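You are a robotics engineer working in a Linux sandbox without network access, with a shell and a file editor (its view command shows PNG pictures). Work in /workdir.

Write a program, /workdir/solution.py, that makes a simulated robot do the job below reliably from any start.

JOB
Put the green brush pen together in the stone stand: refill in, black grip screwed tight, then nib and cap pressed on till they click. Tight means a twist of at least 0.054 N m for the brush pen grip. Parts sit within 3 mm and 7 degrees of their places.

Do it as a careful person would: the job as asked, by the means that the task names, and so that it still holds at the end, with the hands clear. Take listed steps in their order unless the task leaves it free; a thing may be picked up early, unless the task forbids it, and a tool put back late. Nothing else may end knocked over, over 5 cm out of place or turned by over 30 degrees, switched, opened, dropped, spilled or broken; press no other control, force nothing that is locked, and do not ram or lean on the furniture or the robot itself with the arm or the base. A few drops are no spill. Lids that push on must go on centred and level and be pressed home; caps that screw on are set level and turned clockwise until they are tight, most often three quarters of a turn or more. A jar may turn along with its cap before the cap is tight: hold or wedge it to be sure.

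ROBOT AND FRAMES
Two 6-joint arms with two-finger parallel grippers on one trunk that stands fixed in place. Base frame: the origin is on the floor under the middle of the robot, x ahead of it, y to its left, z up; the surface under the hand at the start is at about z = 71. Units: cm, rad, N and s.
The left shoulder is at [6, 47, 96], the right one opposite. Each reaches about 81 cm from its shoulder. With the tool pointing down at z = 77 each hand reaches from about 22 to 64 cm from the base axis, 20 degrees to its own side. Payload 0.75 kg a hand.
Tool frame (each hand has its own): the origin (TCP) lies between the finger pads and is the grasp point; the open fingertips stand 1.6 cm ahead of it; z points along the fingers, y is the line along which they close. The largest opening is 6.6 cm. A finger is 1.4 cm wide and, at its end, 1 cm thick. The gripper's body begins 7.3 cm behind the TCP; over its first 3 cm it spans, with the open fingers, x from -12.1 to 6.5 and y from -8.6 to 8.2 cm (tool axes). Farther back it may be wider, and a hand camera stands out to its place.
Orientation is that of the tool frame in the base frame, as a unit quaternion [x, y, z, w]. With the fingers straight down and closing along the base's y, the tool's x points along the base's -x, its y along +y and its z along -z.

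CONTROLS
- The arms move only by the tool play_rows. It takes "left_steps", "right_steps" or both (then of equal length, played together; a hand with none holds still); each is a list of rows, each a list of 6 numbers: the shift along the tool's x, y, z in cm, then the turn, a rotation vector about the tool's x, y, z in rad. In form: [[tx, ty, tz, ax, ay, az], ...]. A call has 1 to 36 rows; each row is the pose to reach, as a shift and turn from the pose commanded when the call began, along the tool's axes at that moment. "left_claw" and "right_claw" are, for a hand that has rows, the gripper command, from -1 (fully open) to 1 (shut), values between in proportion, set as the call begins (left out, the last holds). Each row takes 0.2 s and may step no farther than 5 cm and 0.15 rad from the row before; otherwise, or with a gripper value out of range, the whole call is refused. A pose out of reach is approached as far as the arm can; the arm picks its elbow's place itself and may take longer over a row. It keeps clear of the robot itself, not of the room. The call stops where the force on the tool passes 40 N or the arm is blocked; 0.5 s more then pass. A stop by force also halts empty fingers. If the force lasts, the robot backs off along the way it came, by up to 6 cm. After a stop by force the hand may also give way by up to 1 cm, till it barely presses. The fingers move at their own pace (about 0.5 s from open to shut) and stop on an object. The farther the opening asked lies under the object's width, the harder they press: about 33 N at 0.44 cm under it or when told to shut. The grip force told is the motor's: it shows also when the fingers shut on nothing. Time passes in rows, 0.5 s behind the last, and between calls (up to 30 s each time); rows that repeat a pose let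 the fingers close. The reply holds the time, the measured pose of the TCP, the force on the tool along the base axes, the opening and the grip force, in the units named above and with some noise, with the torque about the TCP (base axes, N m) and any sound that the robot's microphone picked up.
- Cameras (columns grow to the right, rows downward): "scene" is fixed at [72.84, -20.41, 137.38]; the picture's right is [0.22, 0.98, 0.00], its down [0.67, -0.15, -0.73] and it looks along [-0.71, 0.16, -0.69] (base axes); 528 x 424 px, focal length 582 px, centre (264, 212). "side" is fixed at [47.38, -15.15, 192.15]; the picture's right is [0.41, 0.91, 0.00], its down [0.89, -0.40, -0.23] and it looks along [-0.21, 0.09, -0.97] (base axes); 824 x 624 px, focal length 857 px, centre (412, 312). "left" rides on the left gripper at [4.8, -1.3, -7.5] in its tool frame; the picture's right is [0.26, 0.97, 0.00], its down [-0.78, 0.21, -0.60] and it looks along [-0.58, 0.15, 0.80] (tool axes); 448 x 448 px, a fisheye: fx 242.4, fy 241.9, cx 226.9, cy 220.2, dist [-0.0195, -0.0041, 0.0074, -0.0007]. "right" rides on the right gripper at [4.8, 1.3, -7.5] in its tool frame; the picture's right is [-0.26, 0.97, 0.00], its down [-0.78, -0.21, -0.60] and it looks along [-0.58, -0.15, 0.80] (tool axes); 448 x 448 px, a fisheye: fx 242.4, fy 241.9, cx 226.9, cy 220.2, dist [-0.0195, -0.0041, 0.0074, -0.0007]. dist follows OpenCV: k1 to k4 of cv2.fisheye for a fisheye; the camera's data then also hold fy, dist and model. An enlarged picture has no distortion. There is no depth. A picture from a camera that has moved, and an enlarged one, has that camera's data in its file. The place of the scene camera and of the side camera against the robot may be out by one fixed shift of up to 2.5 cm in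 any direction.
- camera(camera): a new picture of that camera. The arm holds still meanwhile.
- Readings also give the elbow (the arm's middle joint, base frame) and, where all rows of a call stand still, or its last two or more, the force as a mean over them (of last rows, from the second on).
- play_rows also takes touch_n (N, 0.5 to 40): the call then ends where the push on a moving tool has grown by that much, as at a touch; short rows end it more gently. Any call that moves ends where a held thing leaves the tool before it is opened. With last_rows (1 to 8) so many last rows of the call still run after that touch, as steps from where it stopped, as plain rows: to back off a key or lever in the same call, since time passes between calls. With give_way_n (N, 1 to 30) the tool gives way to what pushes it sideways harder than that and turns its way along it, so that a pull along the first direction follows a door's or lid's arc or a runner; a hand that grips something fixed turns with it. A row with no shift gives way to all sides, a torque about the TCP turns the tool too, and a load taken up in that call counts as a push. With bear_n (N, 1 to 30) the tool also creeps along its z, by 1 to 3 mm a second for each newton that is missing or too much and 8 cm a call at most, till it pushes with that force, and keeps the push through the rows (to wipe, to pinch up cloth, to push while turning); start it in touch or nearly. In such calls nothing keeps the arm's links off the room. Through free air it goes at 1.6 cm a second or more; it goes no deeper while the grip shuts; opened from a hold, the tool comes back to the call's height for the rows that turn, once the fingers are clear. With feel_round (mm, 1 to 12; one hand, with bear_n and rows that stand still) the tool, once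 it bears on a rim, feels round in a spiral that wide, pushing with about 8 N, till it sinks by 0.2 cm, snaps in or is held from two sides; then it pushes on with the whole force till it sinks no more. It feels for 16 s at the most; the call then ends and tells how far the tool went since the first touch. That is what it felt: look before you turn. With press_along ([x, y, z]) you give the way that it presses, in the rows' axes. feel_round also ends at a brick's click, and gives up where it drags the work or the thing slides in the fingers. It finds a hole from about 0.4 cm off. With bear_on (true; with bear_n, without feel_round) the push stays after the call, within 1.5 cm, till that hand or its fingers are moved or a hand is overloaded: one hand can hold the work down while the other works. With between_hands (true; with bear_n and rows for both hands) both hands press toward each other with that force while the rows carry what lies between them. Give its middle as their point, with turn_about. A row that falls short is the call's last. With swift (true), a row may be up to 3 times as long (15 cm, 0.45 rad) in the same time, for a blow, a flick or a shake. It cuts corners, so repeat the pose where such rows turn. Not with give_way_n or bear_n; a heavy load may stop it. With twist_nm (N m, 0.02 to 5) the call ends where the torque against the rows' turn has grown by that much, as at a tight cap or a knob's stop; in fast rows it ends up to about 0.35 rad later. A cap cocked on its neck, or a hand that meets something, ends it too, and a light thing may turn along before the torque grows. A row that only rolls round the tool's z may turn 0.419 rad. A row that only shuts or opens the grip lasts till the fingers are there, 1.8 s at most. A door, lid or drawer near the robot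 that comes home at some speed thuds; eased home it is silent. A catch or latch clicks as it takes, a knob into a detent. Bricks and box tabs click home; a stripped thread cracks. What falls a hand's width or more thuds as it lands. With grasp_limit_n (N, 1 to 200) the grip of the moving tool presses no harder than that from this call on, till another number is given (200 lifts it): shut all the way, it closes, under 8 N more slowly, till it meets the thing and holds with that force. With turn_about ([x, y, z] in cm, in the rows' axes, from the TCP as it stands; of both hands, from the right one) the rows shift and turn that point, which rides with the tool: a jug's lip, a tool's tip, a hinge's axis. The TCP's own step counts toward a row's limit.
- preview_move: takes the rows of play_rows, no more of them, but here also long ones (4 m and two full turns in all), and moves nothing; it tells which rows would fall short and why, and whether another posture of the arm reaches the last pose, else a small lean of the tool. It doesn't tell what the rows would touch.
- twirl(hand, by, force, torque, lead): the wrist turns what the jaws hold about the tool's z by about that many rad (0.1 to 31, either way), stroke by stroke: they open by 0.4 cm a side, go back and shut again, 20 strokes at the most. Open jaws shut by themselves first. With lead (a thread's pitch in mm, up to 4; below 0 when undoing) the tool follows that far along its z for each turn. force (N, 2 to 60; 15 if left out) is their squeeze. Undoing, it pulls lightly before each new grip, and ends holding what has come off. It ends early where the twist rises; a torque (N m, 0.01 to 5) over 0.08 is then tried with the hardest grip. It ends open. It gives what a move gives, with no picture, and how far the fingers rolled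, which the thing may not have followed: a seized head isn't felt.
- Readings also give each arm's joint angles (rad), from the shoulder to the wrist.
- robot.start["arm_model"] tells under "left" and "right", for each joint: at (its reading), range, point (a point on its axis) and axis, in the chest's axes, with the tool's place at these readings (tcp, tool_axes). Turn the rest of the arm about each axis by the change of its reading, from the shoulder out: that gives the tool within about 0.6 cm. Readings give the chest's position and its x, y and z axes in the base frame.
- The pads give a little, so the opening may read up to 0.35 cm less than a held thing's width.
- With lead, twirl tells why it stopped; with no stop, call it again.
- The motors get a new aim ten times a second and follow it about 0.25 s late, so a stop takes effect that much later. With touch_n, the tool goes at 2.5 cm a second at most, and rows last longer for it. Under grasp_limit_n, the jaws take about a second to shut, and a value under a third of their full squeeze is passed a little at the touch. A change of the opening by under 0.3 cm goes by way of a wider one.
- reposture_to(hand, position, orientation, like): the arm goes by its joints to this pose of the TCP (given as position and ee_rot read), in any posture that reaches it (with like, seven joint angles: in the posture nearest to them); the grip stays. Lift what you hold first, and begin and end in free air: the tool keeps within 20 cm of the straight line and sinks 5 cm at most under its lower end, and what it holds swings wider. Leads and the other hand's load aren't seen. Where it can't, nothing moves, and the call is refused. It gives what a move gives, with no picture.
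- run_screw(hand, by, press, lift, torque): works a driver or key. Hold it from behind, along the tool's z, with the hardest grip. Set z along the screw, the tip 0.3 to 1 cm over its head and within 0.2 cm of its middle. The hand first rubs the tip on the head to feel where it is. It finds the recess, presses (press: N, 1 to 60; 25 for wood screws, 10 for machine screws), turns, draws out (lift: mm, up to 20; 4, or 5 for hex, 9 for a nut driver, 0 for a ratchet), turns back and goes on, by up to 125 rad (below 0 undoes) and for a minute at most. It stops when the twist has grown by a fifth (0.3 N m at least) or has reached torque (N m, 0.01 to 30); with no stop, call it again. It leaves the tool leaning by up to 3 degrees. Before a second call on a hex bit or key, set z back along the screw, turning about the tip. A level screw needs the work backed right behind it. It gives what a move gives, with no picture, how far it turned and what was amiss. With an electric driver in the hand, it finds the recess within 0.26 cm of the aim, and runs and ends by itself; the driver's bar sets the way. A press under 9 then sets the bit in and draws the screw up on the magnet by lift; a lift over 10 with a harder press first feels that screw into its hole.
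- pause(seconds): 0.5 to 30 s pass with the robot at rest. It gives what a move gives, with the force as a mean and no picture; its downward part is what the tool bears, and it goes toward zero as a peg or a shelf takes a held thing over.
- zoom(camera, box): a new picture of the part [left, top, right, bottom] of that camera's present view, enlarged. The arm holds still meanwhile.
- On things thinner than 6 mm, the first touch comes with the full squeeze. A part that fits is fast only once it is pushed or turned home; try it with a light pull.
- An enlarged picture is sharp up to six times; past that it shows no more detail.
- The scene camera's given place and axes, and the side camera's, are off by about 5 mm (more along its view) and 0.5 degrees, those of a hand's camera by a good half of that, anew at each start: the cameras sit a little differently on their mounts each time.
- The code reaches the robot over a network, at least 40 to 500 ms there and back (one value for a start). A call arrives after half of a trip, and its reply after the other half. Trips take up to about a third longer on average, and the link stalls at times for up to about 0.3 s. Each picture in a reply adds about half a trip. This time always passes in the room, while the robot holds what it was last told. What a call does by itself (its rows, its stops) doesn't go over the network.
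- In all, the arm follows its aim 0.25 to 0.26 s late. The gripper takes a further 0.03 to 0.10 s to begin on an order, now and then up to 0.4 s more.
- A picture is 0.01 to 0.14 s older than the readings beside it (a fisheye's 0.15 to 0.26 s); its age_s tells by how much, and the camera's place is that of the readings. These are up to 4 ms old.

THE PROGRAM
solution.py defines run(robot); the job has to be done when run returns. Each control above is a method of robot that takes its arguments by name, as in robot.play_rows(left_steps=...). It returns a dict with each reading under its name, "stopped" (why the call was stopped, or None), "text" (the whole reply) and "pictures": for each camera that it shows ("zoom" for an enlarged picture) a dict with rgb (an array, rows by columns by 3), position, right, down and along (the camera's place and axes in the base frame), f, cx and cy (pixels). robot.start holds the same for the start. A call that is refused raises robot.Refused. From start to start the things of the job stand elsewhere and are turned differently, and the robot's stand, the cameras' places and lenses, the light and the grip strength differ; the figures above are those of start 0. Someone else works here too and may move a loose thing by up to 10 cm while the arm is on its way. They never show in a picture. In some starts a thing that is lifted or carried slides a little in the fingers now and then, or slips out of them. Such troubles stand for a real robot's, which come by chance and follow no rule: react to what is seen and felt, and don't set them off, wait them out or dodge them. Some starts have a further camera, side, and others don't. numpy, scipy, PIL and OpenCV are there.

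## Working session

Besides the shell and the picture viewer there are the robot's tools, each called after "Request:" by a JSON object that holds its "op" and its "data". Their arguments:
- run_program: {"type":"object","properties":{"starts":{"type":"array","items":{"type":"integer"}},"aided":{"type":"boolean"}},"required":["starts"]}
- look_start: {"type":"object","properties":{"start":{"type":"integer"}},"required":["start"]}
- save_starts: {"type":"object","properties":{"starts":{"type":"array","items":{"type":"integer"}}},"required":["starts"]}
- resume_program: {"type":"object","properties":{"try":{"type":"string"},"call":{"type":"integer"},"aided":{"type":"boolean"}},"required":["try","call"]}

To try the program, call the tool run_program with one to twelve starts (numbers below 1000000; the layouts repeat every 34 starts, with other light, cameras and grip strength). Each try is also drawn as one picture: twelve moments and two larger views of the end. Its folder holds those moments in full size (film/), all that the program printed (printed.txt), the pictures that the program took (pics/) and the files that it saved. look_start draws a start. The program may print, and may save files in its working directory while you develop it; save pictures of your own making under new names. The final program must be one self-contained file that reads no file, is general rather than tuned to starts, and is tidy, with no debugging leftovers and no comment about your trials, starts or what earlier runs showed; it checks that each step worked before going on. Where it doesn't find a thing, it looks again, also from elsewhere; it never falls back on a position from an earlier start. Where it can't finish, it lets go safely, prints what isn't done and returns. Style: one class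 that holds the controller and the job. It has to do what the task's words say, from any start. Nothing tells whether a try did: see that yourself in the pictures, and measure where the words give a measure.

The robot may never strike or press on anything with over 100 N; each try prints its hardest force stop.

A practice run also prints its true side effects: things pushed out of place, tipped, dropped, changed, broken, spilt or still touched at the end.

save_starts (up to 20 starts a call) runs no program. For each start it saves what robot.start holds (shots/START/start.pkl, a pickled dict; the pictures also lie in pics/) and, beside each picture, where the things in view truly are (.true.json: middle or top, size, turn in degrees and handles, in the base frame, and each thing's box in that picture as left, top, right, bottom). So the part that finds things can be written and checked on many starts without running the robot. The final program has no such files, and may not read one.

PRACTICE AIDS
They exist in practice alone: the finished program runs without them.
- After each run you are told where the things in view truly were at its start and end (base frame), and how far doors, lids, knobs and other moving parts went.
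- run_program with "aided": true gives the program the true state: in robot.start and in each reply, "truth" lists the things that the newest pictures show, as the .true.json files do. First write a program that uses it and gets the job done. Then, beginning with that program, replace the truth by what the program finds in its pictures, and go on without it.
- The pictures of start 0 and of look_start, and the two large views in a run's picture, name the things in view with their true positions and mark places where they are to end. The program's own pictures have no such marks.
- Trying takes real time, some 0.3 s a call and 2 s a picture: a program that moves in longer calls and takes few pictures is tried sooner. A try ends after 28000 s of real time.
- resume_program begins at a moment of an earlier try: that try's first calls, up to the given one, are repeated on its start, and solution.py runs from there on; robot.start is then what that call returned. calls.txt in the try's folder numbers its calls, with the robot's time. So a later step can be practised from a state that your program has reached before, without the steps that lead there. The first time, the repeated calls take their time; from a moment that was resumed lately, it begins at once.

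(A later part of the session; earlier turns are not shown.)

View /workdir/runs/030_start388833/film.png

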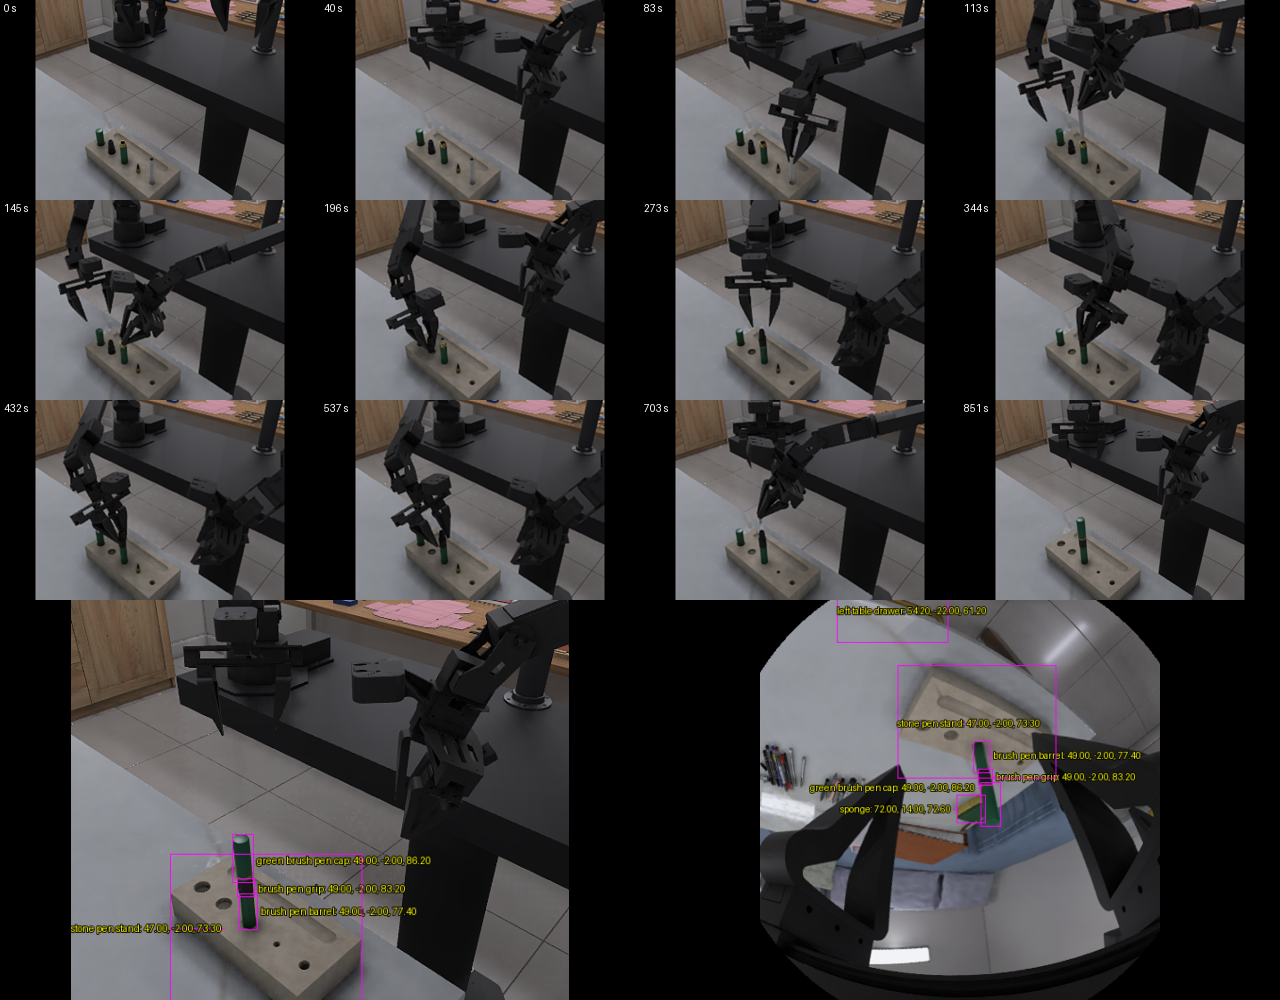

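Request:
{"op": "run_program", "data": {"starts": [326515,791425,190337,95727,899083,372662,212892,781689,721165,749699,730040,598197]}}

```text
start 326515: the program ran to its end; ended at 711 s after 286 calls; force stops 0; side effects: none; picture: runs/031_start326515/film.png
truly, at the start (base frame, cm): ink refill middle [49.0, -2.4, 78.2], turned -90.0 degrees; brush pen grip middle [49.0, -17.0, 77.1], turned -90.0 degrees; brush nib middle [49.0, -7.0, 76.3], turned -90.0 degrees; green brush pen cap middle [49.0, -21.6, 77.4], turned -90.0 degrees; brush pen barrel middle [49.0, -12.0, 77.4], turned -90.0 degrees; stone pen stand middle [47.0, -12.0, 73.3], turned -90.0 degrees; sponge middle [72.0, 4.0, 72.6]
truly, at the end (base frame, cm): ink refill middle [48.9, -12.0, 78.1], turned -96.0 degrees; brush pen grip middle [49.0, -12.0, 83.2], turned -144.0 degrees; brush nib middle [49.0, -12.0, 86.2], turned -71.0 degrees; green brush pen cap middle [49.0, -12.0, 86.2], turned -127.0 degrees; brush pen barrel middle [49.0, -12.0, 77.4], turned -90.0 degrees; stone pen stand middle [47.0, -12.0, 73.3], turned -90.0 degrees; left table drawer middle [54.1, -32.0, 61.2], slid to 0.0 (shut 0.0, open 28.0); sponge middle [72.0, 4.0, 72.6]; broad pen nib middle [72.6, -33.4, 71.4], turned to 0.0 degrees (shut 0.0, open 2.0)
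truly, parts that move: left table drawer slides from 0 (shut) to 280 (open) mm: 0 at the start, 0 to 0 on the way, 0 at the end; broad pen nib turns from 0 (shut) to 2 (open) degrees: 0 at the start, 0 to 0 on the way, 0 at the end; pen button slides from 0 (shut) to 5 (open) mm: -0 at the start, -0 to -0 on the way, -0 at the end
The refill is in its place.
The grip is in its place.
The grip is screwed down and holds against 0.07 N m.
The nib is in its place, with a click.
The cap is in its place, with a click.
The brush pen is put together.

start 791425: the program ran to its end; ended at 912 s after 371 calls; force stops 0; side effects: none; picture: runs/031_start791425/film.png
truly, at the start (base frame, cm): ink refill middle [44.0, 7.6, 78.2], turned -90.0 degrees; brush pen grip middle [44.0, -7.0, 77.1], turned -90.0 degrees; brush nib middle [44.0, 3.0, 76.3], turned -90.0 degrees; green brush pen cap middle [44.0, -11.6, 77.4], turned -90.0 degrees; brush pen barrel middle [44.0, -2.0, 77.4], turned -90.0 degrees; stone pen stand middle [42.0, -2.0, 73.3], turned -90.0 degrees
truly, at the end (base frame, cm): ink refill middle [44.0, -2.1, 78.1], turned -29.0 degrees; brush pen grip middle [44.0, -2.0, 83.2], turned -134.0 degrees; brush nib middle [44.0, -2.0, 86.2], turned -50.0 degrees; green brush pen cap middle [44.0, -2.0, 86.2], turned -143.0 degrees; brush pen barrel middle [44.0, -2.0, 77.4], turned -90.0 degrees; stone pen stand middle [42.0, -2.0, 73.3], turned -90.0 degrees; left table drawer middle [49.1, -22.0, 61.2], slid to 0.0 (shut 0.0, open 28.0); sponge middle [67.0, 14.0, 72.6]; broad pen nib middle [67.6, -23.4, 71.4], turned to 0.0 degrees (shut 0.0, open 2.0); long double marker cap middle [70.2, -21.7, 71.6], turned 81.0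 degrees
truly, parts that move: left table drawer slides from 0 (shut) to 280 (open) mm: 0 at the start, 0 to 0 on the way, 0 at the end; broad pen nib turns from 0 (shut) to 2 (open) degrees: 0 at the start, 0 to 0 on the way, 0 at the end; pen button slides from 0 (shut) to 5 (open) mm: -0 at the start, -0 to -0 on the way, -0 at the end
The refill is in its place.
The grip is in its place.
The grip is screwed down and holds against 0.07 N m.
The nib is in its place, with a click.
The cap is in its place, with a click.
The brush pen is put together.

start 190337: the program ran to its end; ended at 776 s after 275 calls; force stops 0; side effects: none; picture: runs/031_start190337/film.png
truly, at the start (base frame, cm): ink refill middle [34.0, 17.6, 78.2], turned -90.0 degrees; brush pen grip middle [34.0, 3.0, 77.1], turned -90.0 degrees; brush nib middle [34.0, 13.0, 76.3], turned -90.0 degrees; green brush pen cap middle [34.0, -1.6, 77.4], turned -90.0 degrees; brush pen barrel middle [34.0, 8.0, 77.4], turned -90.0 degrees; stone pen stand middle [32.0, 8.0, 73.3], turned -90.0 degrees; sponge middle [57.0, 24.0, 72.6]; long double marker cap middle [60.2, -11.7, 71.6], turned 81.0 degrees; left table drawer middle [39.1, -12.0, 61.2], slid to 0.0 (shut 0.0, open 28.0); thick black marker middle [63.2, -9.7, 71.8], turned -97.0 degrees; short grey twin marker cap middle [56.0, -27.7, 72.1], turned 92.0 degrees; white gel pen middle [58.6, -24.4, 71.4], turned -90.0 degrees; frosted gel pen middle [60.0, -22.0, 71.4], turned -97.0 degrees; short red twin marker cap middle [55.8, -27.0, 71.4], turned 92.0 degrees; olive gel pen middle [63.3, -7.1, 71.4], turned -94.0 degrees; grey rollerball pen middle [63.4, -3.5, 71.5], turned -92.0 degrees
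truly, at the end (base frame, cm): ink refill middle [34.0, 8.0, 78.1], turned -66.0 degrees; brush pen grip middle [34.0, 8.0, 83.2], turned 4.0 degrees; brush nib middle [34.0, 8.0, 86.2], turned -65.0 degrees; green brush pen cap middle [34.0, 8.0, 86.2], turned -100.0 degrees; brush pen barrel middle [34.0, 8.0, 77.4], turned -90.0 degrees; stone pen stand middle [32.0, 8.0, 73.3], turned -90.0 degrees; left table drawer middle [39.1, -12.0, 61.2], slid to 0.0 (shut 0.0, open 28.0); broad pen nib middle [57.6, -13.4, 71.4], turned to 0.0 degrees (shut 0.0, open 2.0); sponge middle [57.0, 24.0, 72.6]; long double marker cap middle [60.2, -11.7, 71.6], turned 81.0 degrees; short red twin marker cap middle [55.8, -27.0, 71.4], turned 92.0 degrees; short grey twin marker cap middle [56.0, -27.7, 72.1], turned 92.0 degrees; white gel pen middle [58.6, -24.4, 71.4], turned -90.0 degrees; frosted gel pen middle [60.0, -22.0, 71.4], turned -97.0 degrees; thick black marker middle [63.2, -9.7, 71.8], turned -97.0 degrees; olive gel pen middle [63.3, -7.1, 71.4], turned -94.0 degrees
truly, parts that move: left table drawer slides from 0 (shut) to 280 (open) mm: 0 at the start, 0 to 0 on the way, 0 at the end; broad pen nib turns from 0 (shut) to 2 (open) degrees: 0 at the start, 0 to 0 on the way, 0 at the end
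The refill is in its place.
The grip is in its place.
The grip is screwed down and holds against 0.07 N m.
The nib is in its place, with a click.
The cap is in its place, with a click.
The brush pen is put together.

start 95727: the program ran to its end; ended at 633 s after 247 calls; force stops 0; side effects: none; picture: runs/031_start95727/film.png
truly, at the start (base frame, cm): ink refill middle [34.0, 7.6, 78.2], turned -90.0 degrees; brush pen grip middle [34.0, -7.0, 77.1], turned -90.0 degrees; brush nib middle [34.0, 3.0, 76.3], turned -90.0 degrees; green brush pen cap middle [34.0, -11.6, 77.4], turned -90.0 degrees; brush pen barrel middle [34.0, -2.0, 77.4], turned -90.0 degrees; stone pen stand middle [32.0, -2.0, 73.3], turned -90.0 degrees; sponge middle [57.0, 14.0, 72.6]; long double marker cap middle [60.2, -21.7, 71.6], turned 81.0 degrees; short grey twin marker cap middle [56.0, -37.7, 72.1], turned 92.0 degrees; short red twin marker cap middle [55.8, -37.0, 71.4], turned 92.0 degrees; white gel pen middle [58.6, -34.4, 71.4], turned -90.0 degrees; frosted gel pen middle [60.0, -32.0, 71.4], turned -97.0 degrees
truly, at the end (base frame, cm): ink refill middle [34.0, -2.0, 78.1], turned -144.0 degrees; brush pen grip middle [34.0, -2.0, 83.2], turned -118.0 degrees; brush nib middle [34.0, -2.0, 86.2], turned -50.0 degrees; green brush pen cap middle [34.0, -2.0, 86.2], turned -145.0 degrees; brush pen barrel middle [34.0, -2.0, 77.4], turned -90.0 degrees; stone pen stand middle [32.0, -2.0, 73.3], turned -90.0 degrees; left table drawer middle [39.1, -22.0, 61.2], slid to 0.0 (shut 0.0, open 28.0); sponge middle [57.0, 14.0, 72.6]; long double marker cap middle [60.2, -21.7, 71.6], turned 81.0 degrees; short red twin marker cap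 middle [55.8, -37.0, 71.4], turned 92.0 degrees; short grey twin marker cap middle [56.0, -37.7, 72.1], turned 92.0 degrees; white gel pen middle [58.6, -34.4, 71.4], turned -90.0 degrees; thick black marker middle [63.2, -19.7, 71.8], turned -97.0 degrees; frosted gel pen middle [60.0, -32.0, 71.4], turned -97.0 degrees; olive gel pen middle [63.3, -17.1, 71.4], turned -94.0 degrees; grey rollerball pen middle [63.4, -13.5, 71.5], turned -92.0 degrees
truly, parts that move: left table drawer slides from 0 (shut) to 280 (open) mm: 0 at the start, 0 to 0 on the way, 0 at the end; pen button slides from 0 (shut) to 5 (open) mm: -0 at the start, -0 to -0 on the way, -0 at the end; broad pen nib turns from 0 (shut) to 2 (open) degrees: 0 at the start, 0 to 0 on the way, 0 at the end
The refill is in its place.
The grip is in its place.
The grip is screwed down and holds against 0.07 N m.
The nib is in its place, with a click.
The cap is in its place, with a click.
The brush pen is put together.

start 899083: the program ran to its end; ended at 800 s after 285 calls; force stops 0; side effects: none; picture: runs/031_start899083/film.png
truly, at the start (base frame, cm): ink refill middle [39.0, 2.6, 78.2], turned -90.0 degrees; brush pen grip middle [39.0, -12.0, 77.1], turned -90.0 degrees; brush nib middle [39.0, -2.0, 76.3], turned -90.0 degrees; green brush pen cap middle [39.0, -16.6, 77.4], turned -90.0 degrees; brush pen barrel middle [39.0, -7.0, 77.4], turned -90.0 degrees; stone pen stand middle [37.0, -7.0, 73.3], turned -90.0 degrees; sponge middle [62.0, 9.0, 72.6]
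truly, at the end (base frame, cm): ink refill middle [38.9, -7.0, 78.1], turned -90.0 degrees; brush pen grip middle [39.0, -7.0, 83.2], turned -132.0 degrees; brush nib middle [39.0, -7.0, 86.2], turned 30.0 degrees; green brush pen cap middle [39.0, -7.0, 86.2], turned -141.0 degrees; brush pen barrel middle [39.0, -7.0, 77.4], turned -90.0 degrees; stone pen stand middle [37.0, -7.0, 73.3], turned -90.0 degrees; left table drawer middle [44.1, -27.0, 61.2], slid to 0.0 (shut 0.0, open 28.0); sponge middle [62.0, 9.0, 72.6]; long double marker cap middle [65.2, -26.7, 71.6], turned 81.0 degrees
truly, parts that move: left table drawer slides from 0 (shut) to 280 (open) mm: 0 at the start, 0 to 0 on the way, 0 at the end; pen button slides from 0 (shut) to 5 (open) mm: -0 at the start, -0 to -0 on the way, -0 at the end; broad pen nib turns from 0 (shut) to 2 (open) degrees: 0 at the start, 0 to 0 on the way, 0 at the end
The refill is in its place.
The grip is in its place.
The grip is screwed down and holds against 0.07 N m.
The nib is in its place, with a click.
The cap is in its place, with a click.
The brush pen is put together.

start 372662: the program ran to its end; ended at 686 s after 272 calls; force stops 0; side effects: none; picture: runs/031_start372662/film.png
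truly, at the start (base frame, cm): ink refill middle [49.0, -2.4, 78.2], turned -90.0 degrees; brush pen grip middle [49.0, -17.0, 77.1], turned -90.0 degrees; brush nib middle [49.0, -7.0, 76.3], turned -90.0 degrees; green brush pen cap middle [49.0, -21.6, 77.4], turned -90.0 degrees; brush pen barrel middle [49.0, -12.0, 77.4], turned -90.0 degrees; stone pen stand middle [47.0, -12.0, 73.3], turned -90.0 degrees; left table drawer middle [54.1, -32.0, 61.2], slid to 0.0 (shut 0.0, open 28.0)
truly, at the end (base frame, cm): ink refill middle [48.9, -12.1, 78.1], turned -87.0 degrees; brush pen grip middle [49.0, -12.0, 83.2], turned -148.0 degrees; brush nib middle [49.0, -12.0, 86.2], turned 37.0 degrees; green brush pen cap middle [49.0, -12.0, 86.2], turned -139.0 degrees; brush pen barrel middle [49.0, -12.0, 77.4], turned -90.0 degrees; stone pen stand middle [47.0, -12.0, 73.3], turned -90.0 degrees; left table drawer middle [54.1, -32.0, 61.2], slid to 0.0 (shut 0.0, open 28.0); sponge middle [72.0, 4.0, 72.6]
truly, parts that move: left table drawer slides from 0 (shut) to 280 (open) mm: 0 at the start, 0 to 0 on the way, 0 at the end; broad pen nib turns from 0 (shut) to 2 (open) degrees: 0 at the start, 0 to 0 on the way, 0 at the end; pen button slides from 0 (shut) to 5 (open) mm: -0 at the start, -0 to -0 on the way, -0 at the end
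The refill is in its place.
The grip is in its place.
The grip is screwed down and holds against 0.07 N m.
The nib is in its place, with a click.
The cap is in its place, with a click.
The brush pen is put together.

start 212892: the program ran to its end; ended at 874 s after 318 calls; force stops 0; side effects: none; picture: runs/031_start212892/film.png
truly, at the start (base frame, cm): ink refill middle [49.0, 7.6, 78.2], turned -90.0 degrees; brush pen grip middle [49.0, -7.0, 77.1], turned -90.0 degrees; brush nib middle [49.0, 3.0, 76.3], turned -90.0 degrees; green brush pen cap middle [49.0, -11.6, 77.4], turned -90.0 degrees; brush pen barrel middle [49.0, -2.0, 77.4], turned -90.0 degrees; stone pen stand middle [47.0, -2.0, 73.3], turned -90.0 degrees
truly, at the end (base frame, cm): ink refill middle [48.9, -2.1, 78.1], turned -150.0 degrees; brush pen grip middle [49.0, -2.0, 83.2], turned -135.0 degrees; brush nib middle [49.0, -2.0, 86.2], turned -32.0 degrees; green brush pen cap middle [49.0, -2.0, 86.2], turned -140.0 degrees; brush pen barrel middle [49.0, -2.0, 77.4], turned -90.0 degrees; stone pen stand middle [47.0, -2.0, 73.3], turned -90.0 degrees; left table drawer middle [54.1, -22.0, 61.2], slid to 0.0 (shut 0.0, open 28.0); sponge middle [72.0, 14.0, 72.6]; broad pen nib middle [72.6, -23.4, 71.4], turned to 0.0 degrees (shut 0.0, open 2.0)
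truly, parts that move: left table drawer slides from 0 (shut) to 280 (open) mm: 0 at the start, 0 to 0 on the way, 0 at the end; broad pen nib turns from 0 (shut) to 2 (open) degrees: 0 at the start, 0 to 0 on the way, 0 at the end; pen button slides from 0 (shut) to 5 (open) mm: -0 at the start, -0 to -0 on the way, -0 at the end
The refill is in its place.
The grip is in its place.
The grip is screwed down and holds against 0.07 N m.
The nib is in its place, with a click.
The cap is in its place, with a click.
The brush pen is put together.

start 781689: the program ran to its end; ended at 798 s after 279 calls; force stops 0; side effects: none; picture: runs/031_start781689/film.png
truly, at the start (base frame, cm): ink refill middle [44.0, 17.6, 78.2], turned -90.0 degrees; brush pen grip middle [44.0, 3.0, 77.1], turned -90.0 degrees; brush nib middle [44.0, 13.0, 76.3], turned -90.0 degrees; green brush pen cap middle [44.0, -1.6, 77.4], turned -90.0 degrees; brush pen barrel middle [44.0, 8.0, 77.4], turned -90.0 degrees; stone pen stand middle [42.0, 8.0, 73.3], turned -90.0 degrees
truly, at the end (base frame, cm): ink refill middle [44.0, 8.0, 78.1], turned -50.0 degrees; brush pen grip middle [44.0, 8.0, 83.2], turned -70.0 degrees; brush nib middle [44.0, 8.0, 86.2], turned -69.0 degrees; green brush pen cap middle [44.0, 8.0, 86.2], turned -83.0 degrees; brush pen barrel middle [44.0, 8.0, 77.4], turned -90.0 degrees; stone pen stand middle [42.0, 8.0, 73.3], turned -90.0 degrees; left table drawer middle [49.1, -12.0, 61.2], slid to 0.0 (shut 0.0, open 28.0); broad pen nib middle [67.6, -13.4, 71.4], turned to 0.0 degrees (shut 0.0, open 2.0); sponge middle [67.0, 24.0, 72.6]; long double marker cap middle [70.2, -11.7, 71.6], turned 81.0 degrees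; short red twin marker cap middle [65.8, -27.0, 71.4], turned 92.0 degrees; short grey twin marker cap middle [66.0, -27.7, 72.1], turned 92.0 degrees; white gel pen middle [68.6, -24.4, 71.4], turned -90.0 degrees; thick black marker middle [73.2, -9.7, 71.8], turned -97.0 degrees; frosted gel pen middle [70.0, -22.0, 71.4], turned -97.0 degrees; olive gel pen middle [73.3, -7.1, 71.4], turned -94.0 degrees
truly, parts that move: left table drawer slides from 0 (shut) to 280 (open) mm: 0 at the start, 0 to 0 on the way, 0 at the end; broad pen nib turns from 0 (shut) to 2 (open) degrees: 0 at the start, 0 to 0 on the way, 0 at the end; pen button slides from 0 (shut) to 5 (open) mm: -0 at the start, -0 to -0 on the way, -0 at the end
The refill is in its place.
The grip is in its place.
The grip is screwed down and holds against 0.07 N m.
The nib is in its place, with a click.
The cap is in its place, with a click.
The brush pen is put together.

start 721165: the program ran to its end; ended at 695 s after 265 calls; force stops 0; side effects: none; picture: runs/031_start721165/film.png
truly, at the start (base frame, cm): ink refill middle [44.0, -2.4, 78.2], turned -90.0 degrees; brush pen grip middle [44.0, -17.0, 77.1], turned -90.0 degrees; brush nib middle [44.0, -7.0, 76.3], turned -90.0 degrees; green brush pen cap middle [44.0, -21.6, 77.4], turned -90.0 degrees; brush pen barrel middle [44.0, -12.0, 77.4], turned -90.0 degrees; stone pen stand middle [42.0, -12.0, 73.3], turned -90.0 degrees; sponge middle [67.0, 4.0, 72.6]; left table drawer middle [49.1, -32.0, 61.2], slid to 0.0 (shut 0.0, open 28.0)
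truly, at the end (base frame, cm): ink refill middle [43.9, -12.1, 78.1], turned -98.0 degrees; brush pen grip middle [44.0, -12.0, 83.2], turned 172.0 degrees; brush nib middle [44.0, -12.0, 86.2], turned -45.0 degrees; green brush pen cap middle [44.0, -12.0, 86.2], turned -50.0 degrees; brush pen barrel middle [44.0, -12.0, 77.4], turned -90.0 degrees; stone pen stand middle [42.0, -12.0, 73.3], turned -90.0 degrees; left table drawer middle [49.1, -32.0, 61.2], slid to 0.0 (shut 0.0, open 28.0); sponge middle [67.0, 4.0, 72.6]; broad pen nib middle [67.6, -33.4, 71.4], turned to 0.0 degrees (shut 0.0, open 2.0)
truly, parts that move: left table drawer slides from 0 (shut) to 280 (open) mm: 0 at the start, 0 to 0 on the way, 0 at the end; broad pen nib turns from 0 (shut) to 2 (open) degrees: 0 at the start, 0 to 0 on the way, 0 at the end; pen button slides from 0 (shut) to 5 (open) mm: -0 at the start, -0 to -0 on the way, -0 at the end
The refill is in its place.
The grip is in its place.
The grip is screwed down and holds against 0.07 N m.
The nib is in its place, with a click.
The cap is in its place, with a click.
The brush pen is put together.

start 749699: the program ran to its end; ended at 755 s after 288 calls; force stops 0; side effects: none; picture: runs/031_start749699/film.png
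truly, at the start (base frame, cm): ink refill middle [39.0, 12.6, 78.2], turned -90.0 degrees; brush pen grip middle [39.0, -2.0, 77.1], turned -90.0 degrees; brush nib middle [39.0, 8.0, 76.3], turned -90.0 degrees; green brush pen cap middle [39.0, -6.6, 77.4], turned -90.0 degrees; brush pen barrel middle [39.0, 3.0, 77.4], turned -90.0 degrees; stone pen stand middle [37.0, 3.0, 73.3], turned -90.0 degrees; left table drawer middle [44.1, -17.0, 61.2], slid to 0.0 (shut 0.0, open 28.0); broad pen nib middle [62.6, -18.4, 71.4], turned to 0.0 degrees (shut 0.0, open 2.0); long double marker cap middle [65.2, -16.7, 71.6], turned 81.0 degrees; thick black marker middle [68.2, -14.7, 71.8], turned -97.0 degrees; olive gel pen middle [68.3, -12.1, 71.4], turned -94.0 degrees; grey rollerball pen middle [68.4, -8.5, 71.5], turned -92.0 degrees; sponge middle [62.0, 19.0, 72.6]; white gel pen middle [63.6, -29.4, 71.4], turned -90.0 degrees; frosted gel pen middle [65.0, -27.0, 71.4], turned -97.0 degrees; grey twin-tip pen middle [68.7, -19.5, 71.4], turned -100.0 degrees
truly, at the end (base frame, cm): ink refill middle [39.0, 3.0, 78.1], turned -151.0 degrees; brush pen grip middle [39.0, 3.0, 83.2], turned -120.0 degrees; brush nib middle [39.0, 3.0, 86.2], turned -57.0 degrees; green brush pen cap middle [39.0, 3.0, 86.2], turned -146.0 degrees; brush pen barrel middle [39.0, 3.0, 77.4], turned -90.0 degrees; stone pen stand middle [37.0, 3.0, 73.3], turned -90.0 degrees; left table drawer middle [44.1, -17.0, 61.2], slid to 0.0 (shut 0.0, open 28.0); sponge middle [62.0, 19.0, 72.6]; broad pen nib middle [62.6, -18.4, 71.4], turned to 0.0 degrees (shut 0.0, open 2.0); long double marker cap middle [65.2, -16.7, 71.6], turned 81.0 degrees; short red twin marker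 cap middle [60.8, -32.0, 71.4], turned 92.0 degrees; short grey twin marker cap middle [61.0, -32.7, 72.1], turned 92.0 degrees; white gel pen middle [63.6, -29.4, 71.4], turned -90.0 degrees; thick black marker middle [68.2, -14.7, 71.8], turned -97.0 degrees; frosted gel pen middle [65.0, -27.0, 71.4], turned -97.0 degrees; olive gel pen middle [68.3, -12.1, 71.4], turned -94.0 degrees
truly, parts that move: left table drawer slides from 0 (shut) to 280 (open) mm: 0 at the start, 0 to 0 on the way, 0 at the end; broad pen nib turns from 0 (shut) to 2 (open) degrees: 0 at the start, 0 to 0 on the way, 0 at the end; pen button slides from 0 (shut) to 5 (open) mm: -0 at the start, -0 to -0 on the way, -0 at the end
The refill is in its place.
The grip is in its place.
The grip is screwed down and holds against 0.07 N m.
The nib is in its place, with a click.
The cap is in its place, with a click.
The brush pen is put together.

start 730040: the program ran to its end; ended at 760 s after 299 calls; force stops 0; side effects: none; picture: runs/031_start730040/film.png
truly, at the start (base frame, cm): ink refill middle [39.0, 7.6, 78.2], turned -90.0 degrees; brush pen grip middle [39.0, -7.0, 77.1], turned -90.0 degrees; brush nib middle [39.0, 3.0, 76.3], turned -90.0 degrees; green brush pen cap middle [39.0, -11.6, 77.4], turned -90.0 degrees; brush pen barrel middle [39.0, -2.0, 77.4], turned -90.0 degrees; stone pen stand middle [37.0, -2.0, 73.3], turned -90.0 degrees; sponge middle [62.0, 14.0, 72.6]; left table drawer middle [44.2, -22.0, 61.2], slid to 0.0 (shut 0.0, open 28.0); broad pen nib middle [62.6, -23.4, 71.4], turned to 0.0 degrees (shut 0.0, open 2.0); long double marker cap middle [65.2, -21.7, 71.6], turned 81.0 degrees; thick black marker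 middle [68.2, -19.7, 71.8], turned -97.0 degrees
truly, at the end (base frame, cm): ink refill middle [39.0, -2.0, 78.1], turned -124.0 degrees; brush pen grip middle [39.0, -2.0, 83.2], turned -130.0 degrees; brush nib middle [39.0, -2.0, 86.2], turned -51.0 degrees; green brush pen cap middle [39.0, -2.0, 86.2], turned -145.0 degrees; brush pen barrel middle [39.0, -2.0, 77.4], turned -90.0 degrees; stone pen stand middle [37.0, -2.0, 73.3], turned -90.0 degrees; left table drawer middle [44.2, -22.0, 61.2], slid to 0.0 (shut 0.0, open 28.0); sponge middle [62.0, 14.0, 72.6]; broad pen nib middle [62.6, -23.4, 71.4], turned to 0.0 degrees (shut 0.0, open 2.0); long double marker cap middle [65.2, -21.7, 71.6], turned 81.0 degrees; short red twin marker cap middle [60.8, -37.0, 71.4], turned 92.0 degrees; short grey twin marker cap middle [61.0, -37.6, 72.1], turned 92.0 degrees; white gel pen middle [63.6, -34.4, 71.4], turned -90.0 degrees; thick black marker middle [68.2, -19.7, 71.8], turned -97.0 degrees
truly, parts that move: left table drawer slides from 0 (shut) to 280 (open) mm: 0 at the start, 0 to 0 on the way, 0 at the end; broad pen nib turns from 0 (shut) to 2 (open) degrees: 0 at the start, 0 to 0 on the way, 0 at the end; pen button slides from 0 (shut) to 5 (open) mm: -0 at the start, -0 to -0 on the way, -0 at the end
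The refill is in its place.
The grip is in its place.
The grip is screwed down and holds against 0.07 N m.
The nib is in its place, with a click.
The cap is in its place, with a click.
The brush pen is put together.

start 598197: the program ran to its end; ended at 791 s after 304 calls; force stops 0; side effects: none; picture: runs/031_start598197/film.png
truly, at the start (base frame, cm): ink refill middle [34.0, 17.6, 78.2], turned -90.0 degrees; brush pen grip middle [31.2, 5.7, 76.5], turned 87.0 degrees; brush nib middle [34.0, 13.0, 76.3], turned -90.0 degrees; green brush pen cap middle [34.0, -1.6, 77.4], turned -90.0 degrees; brush pen barrel middle [34.0, 8.0, 77.4], turned -90.0 degrees; stone pen stand middle [32.0, 8.0, 73.3], turned -90.0 degrees; sponge middle [57.0, 24.0, 72.6]; broad pen nib middle [57.6, -13.4, 71.4], turned to 0.0 degrees (shut 0.0, open 2.0); long double marker cap middle [60.2, -11.7, 71.6], turned 81.0 degrees; left table drawer middle [39.1, -12.0, 61.2], slid to 0.0 (shut 0.0, open 28.0); grey rollerball pen middle [63.4, -3.5, 71.5], turned -92.0 degrees; thick black marker middle [63.2, -9.7, 71.8], turned -97.0 degrees; olive gel pen middle [63.3, -7.1, 71.4], turned -94.0 degrees; dried-out brown marker middle [68.7, 29.6, 71.7], turned -90.0 degrees; grey twin-tip pen middle [63.7, -14.5, 71.4], turned -100.0 degrees; frosted gel pen middle [60.0, -22.0, 71.4], turned -97.0 degrees
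truly, at the end (base frame, cm): ink refill middle [34.0, 8.0, 78.1], turned -150.0 degrees; brush pen grip middle [34.0, 8.0, 83.2], turned 41.0 degrees; brush nib middle [34.0, 8.0, 86.2], turned -48.0 degrees; green brush pen cap middle [34.0, 8.0, 86.2], turned -81.0 degrees; brush pen barrel middle [34.0, 8.0, 77.4], turned -90.0 degrees; stone pen stand middle [32.0, 8.0, 73.3], turned -90.0 degrees; left table drawer middle [39.1, -12.0, 61.2], slid to 0.0 (shut 0.0, open 28.0); broad pen nib middle [57.6, -13.4, 71.4], turned to 0.0 degrees (shut 0.0, open 2.0); sponge middle [57.0, 24.0, 72.6]; long double marker cap middle [60.2, -11.7, 71.6], turned 81.0 degrees; short red twin marker cap middle [55.8, -27.0, 71.4], turned 92.0 degrees; short grey twin marker cap middle [56.0, -27.7, 72.1], turned 92.0 degrees; white gel pen middle [58.6, -24.4, 71.4], turned -90.0 degrees; frosted gel pen middle [60.0, -22.0, 71.4], turned -97.0 degrees; thick black marker middle [63.2, -9.7, 71.8], turned -97.0 degrees; olive gel pen middle [63.3, -7.1, 71.4], turned -94.0 degrees
truly, parts that move: broad pen nib turns from 0 (shut) to 2 (open) degrees: 0 at the start, 0 to 0 on the way, 0 at the end; left table drawer slides from 0 (shut) to 280 (open) mm: 0 at the start, 0 to 0 on the way, 0 at the end
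The refill is in its place.
The grip is in its place.
The grip is screwed down and holds against 0.07 N m.
The nib is in its place, with a click.
The cap is in its place, with a click.
The brush pen is put together.
```

```bash
cd /workdir && cmp solution.py old/solution_030.py && echo same && cat runs/03[01]_start*/printed.txt | sort | uniq -c | sort -rn && ls runs/031_start598197 && grep -il "thud\|crack\|left the tool\|leaves the tool" runs/03[01]_start*/calls.txt; head -5 runs/031_start598197/calls.txt | cut -c1-250
```

```text
same
     24 The refill is in its place.
     24 The nib is in its place, with a click.
     24 The grip is screwed down and holds against 0.07 N m.
     24 The grip is in its place.
     24 The cap is in its place, with a click.
     24 The brush pen is put together.
calls.txt
film
film.png
pics
printed.txt
solution.py
1 1.5 s reposture_to
2 2.4 s reposture_to
3 2.5 s camera
4 2.6 s camera
5 22.1 s play_rows
```

View /workdir/runs/031_start598197/film.png

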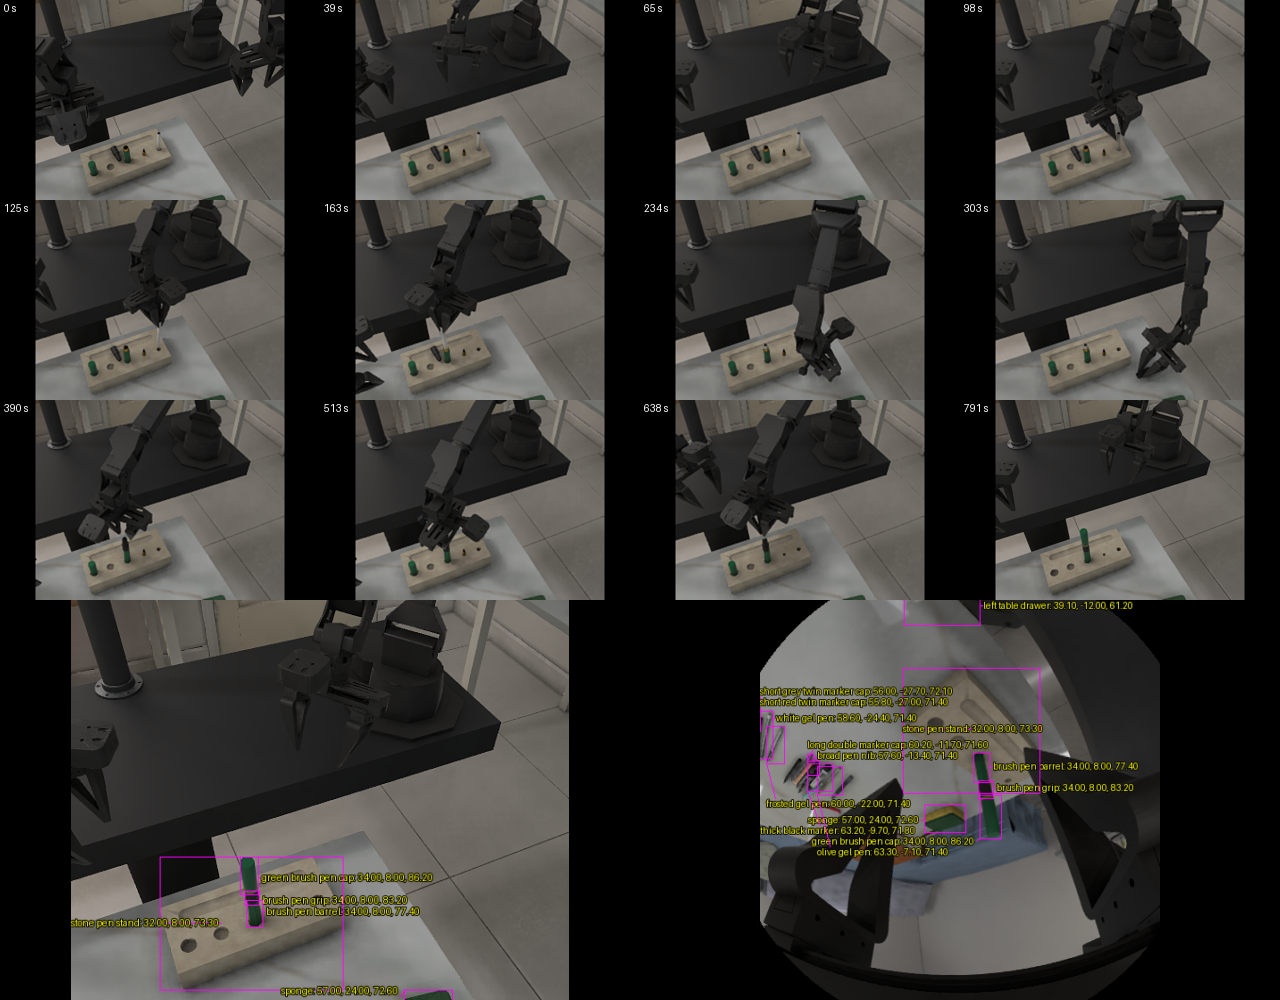

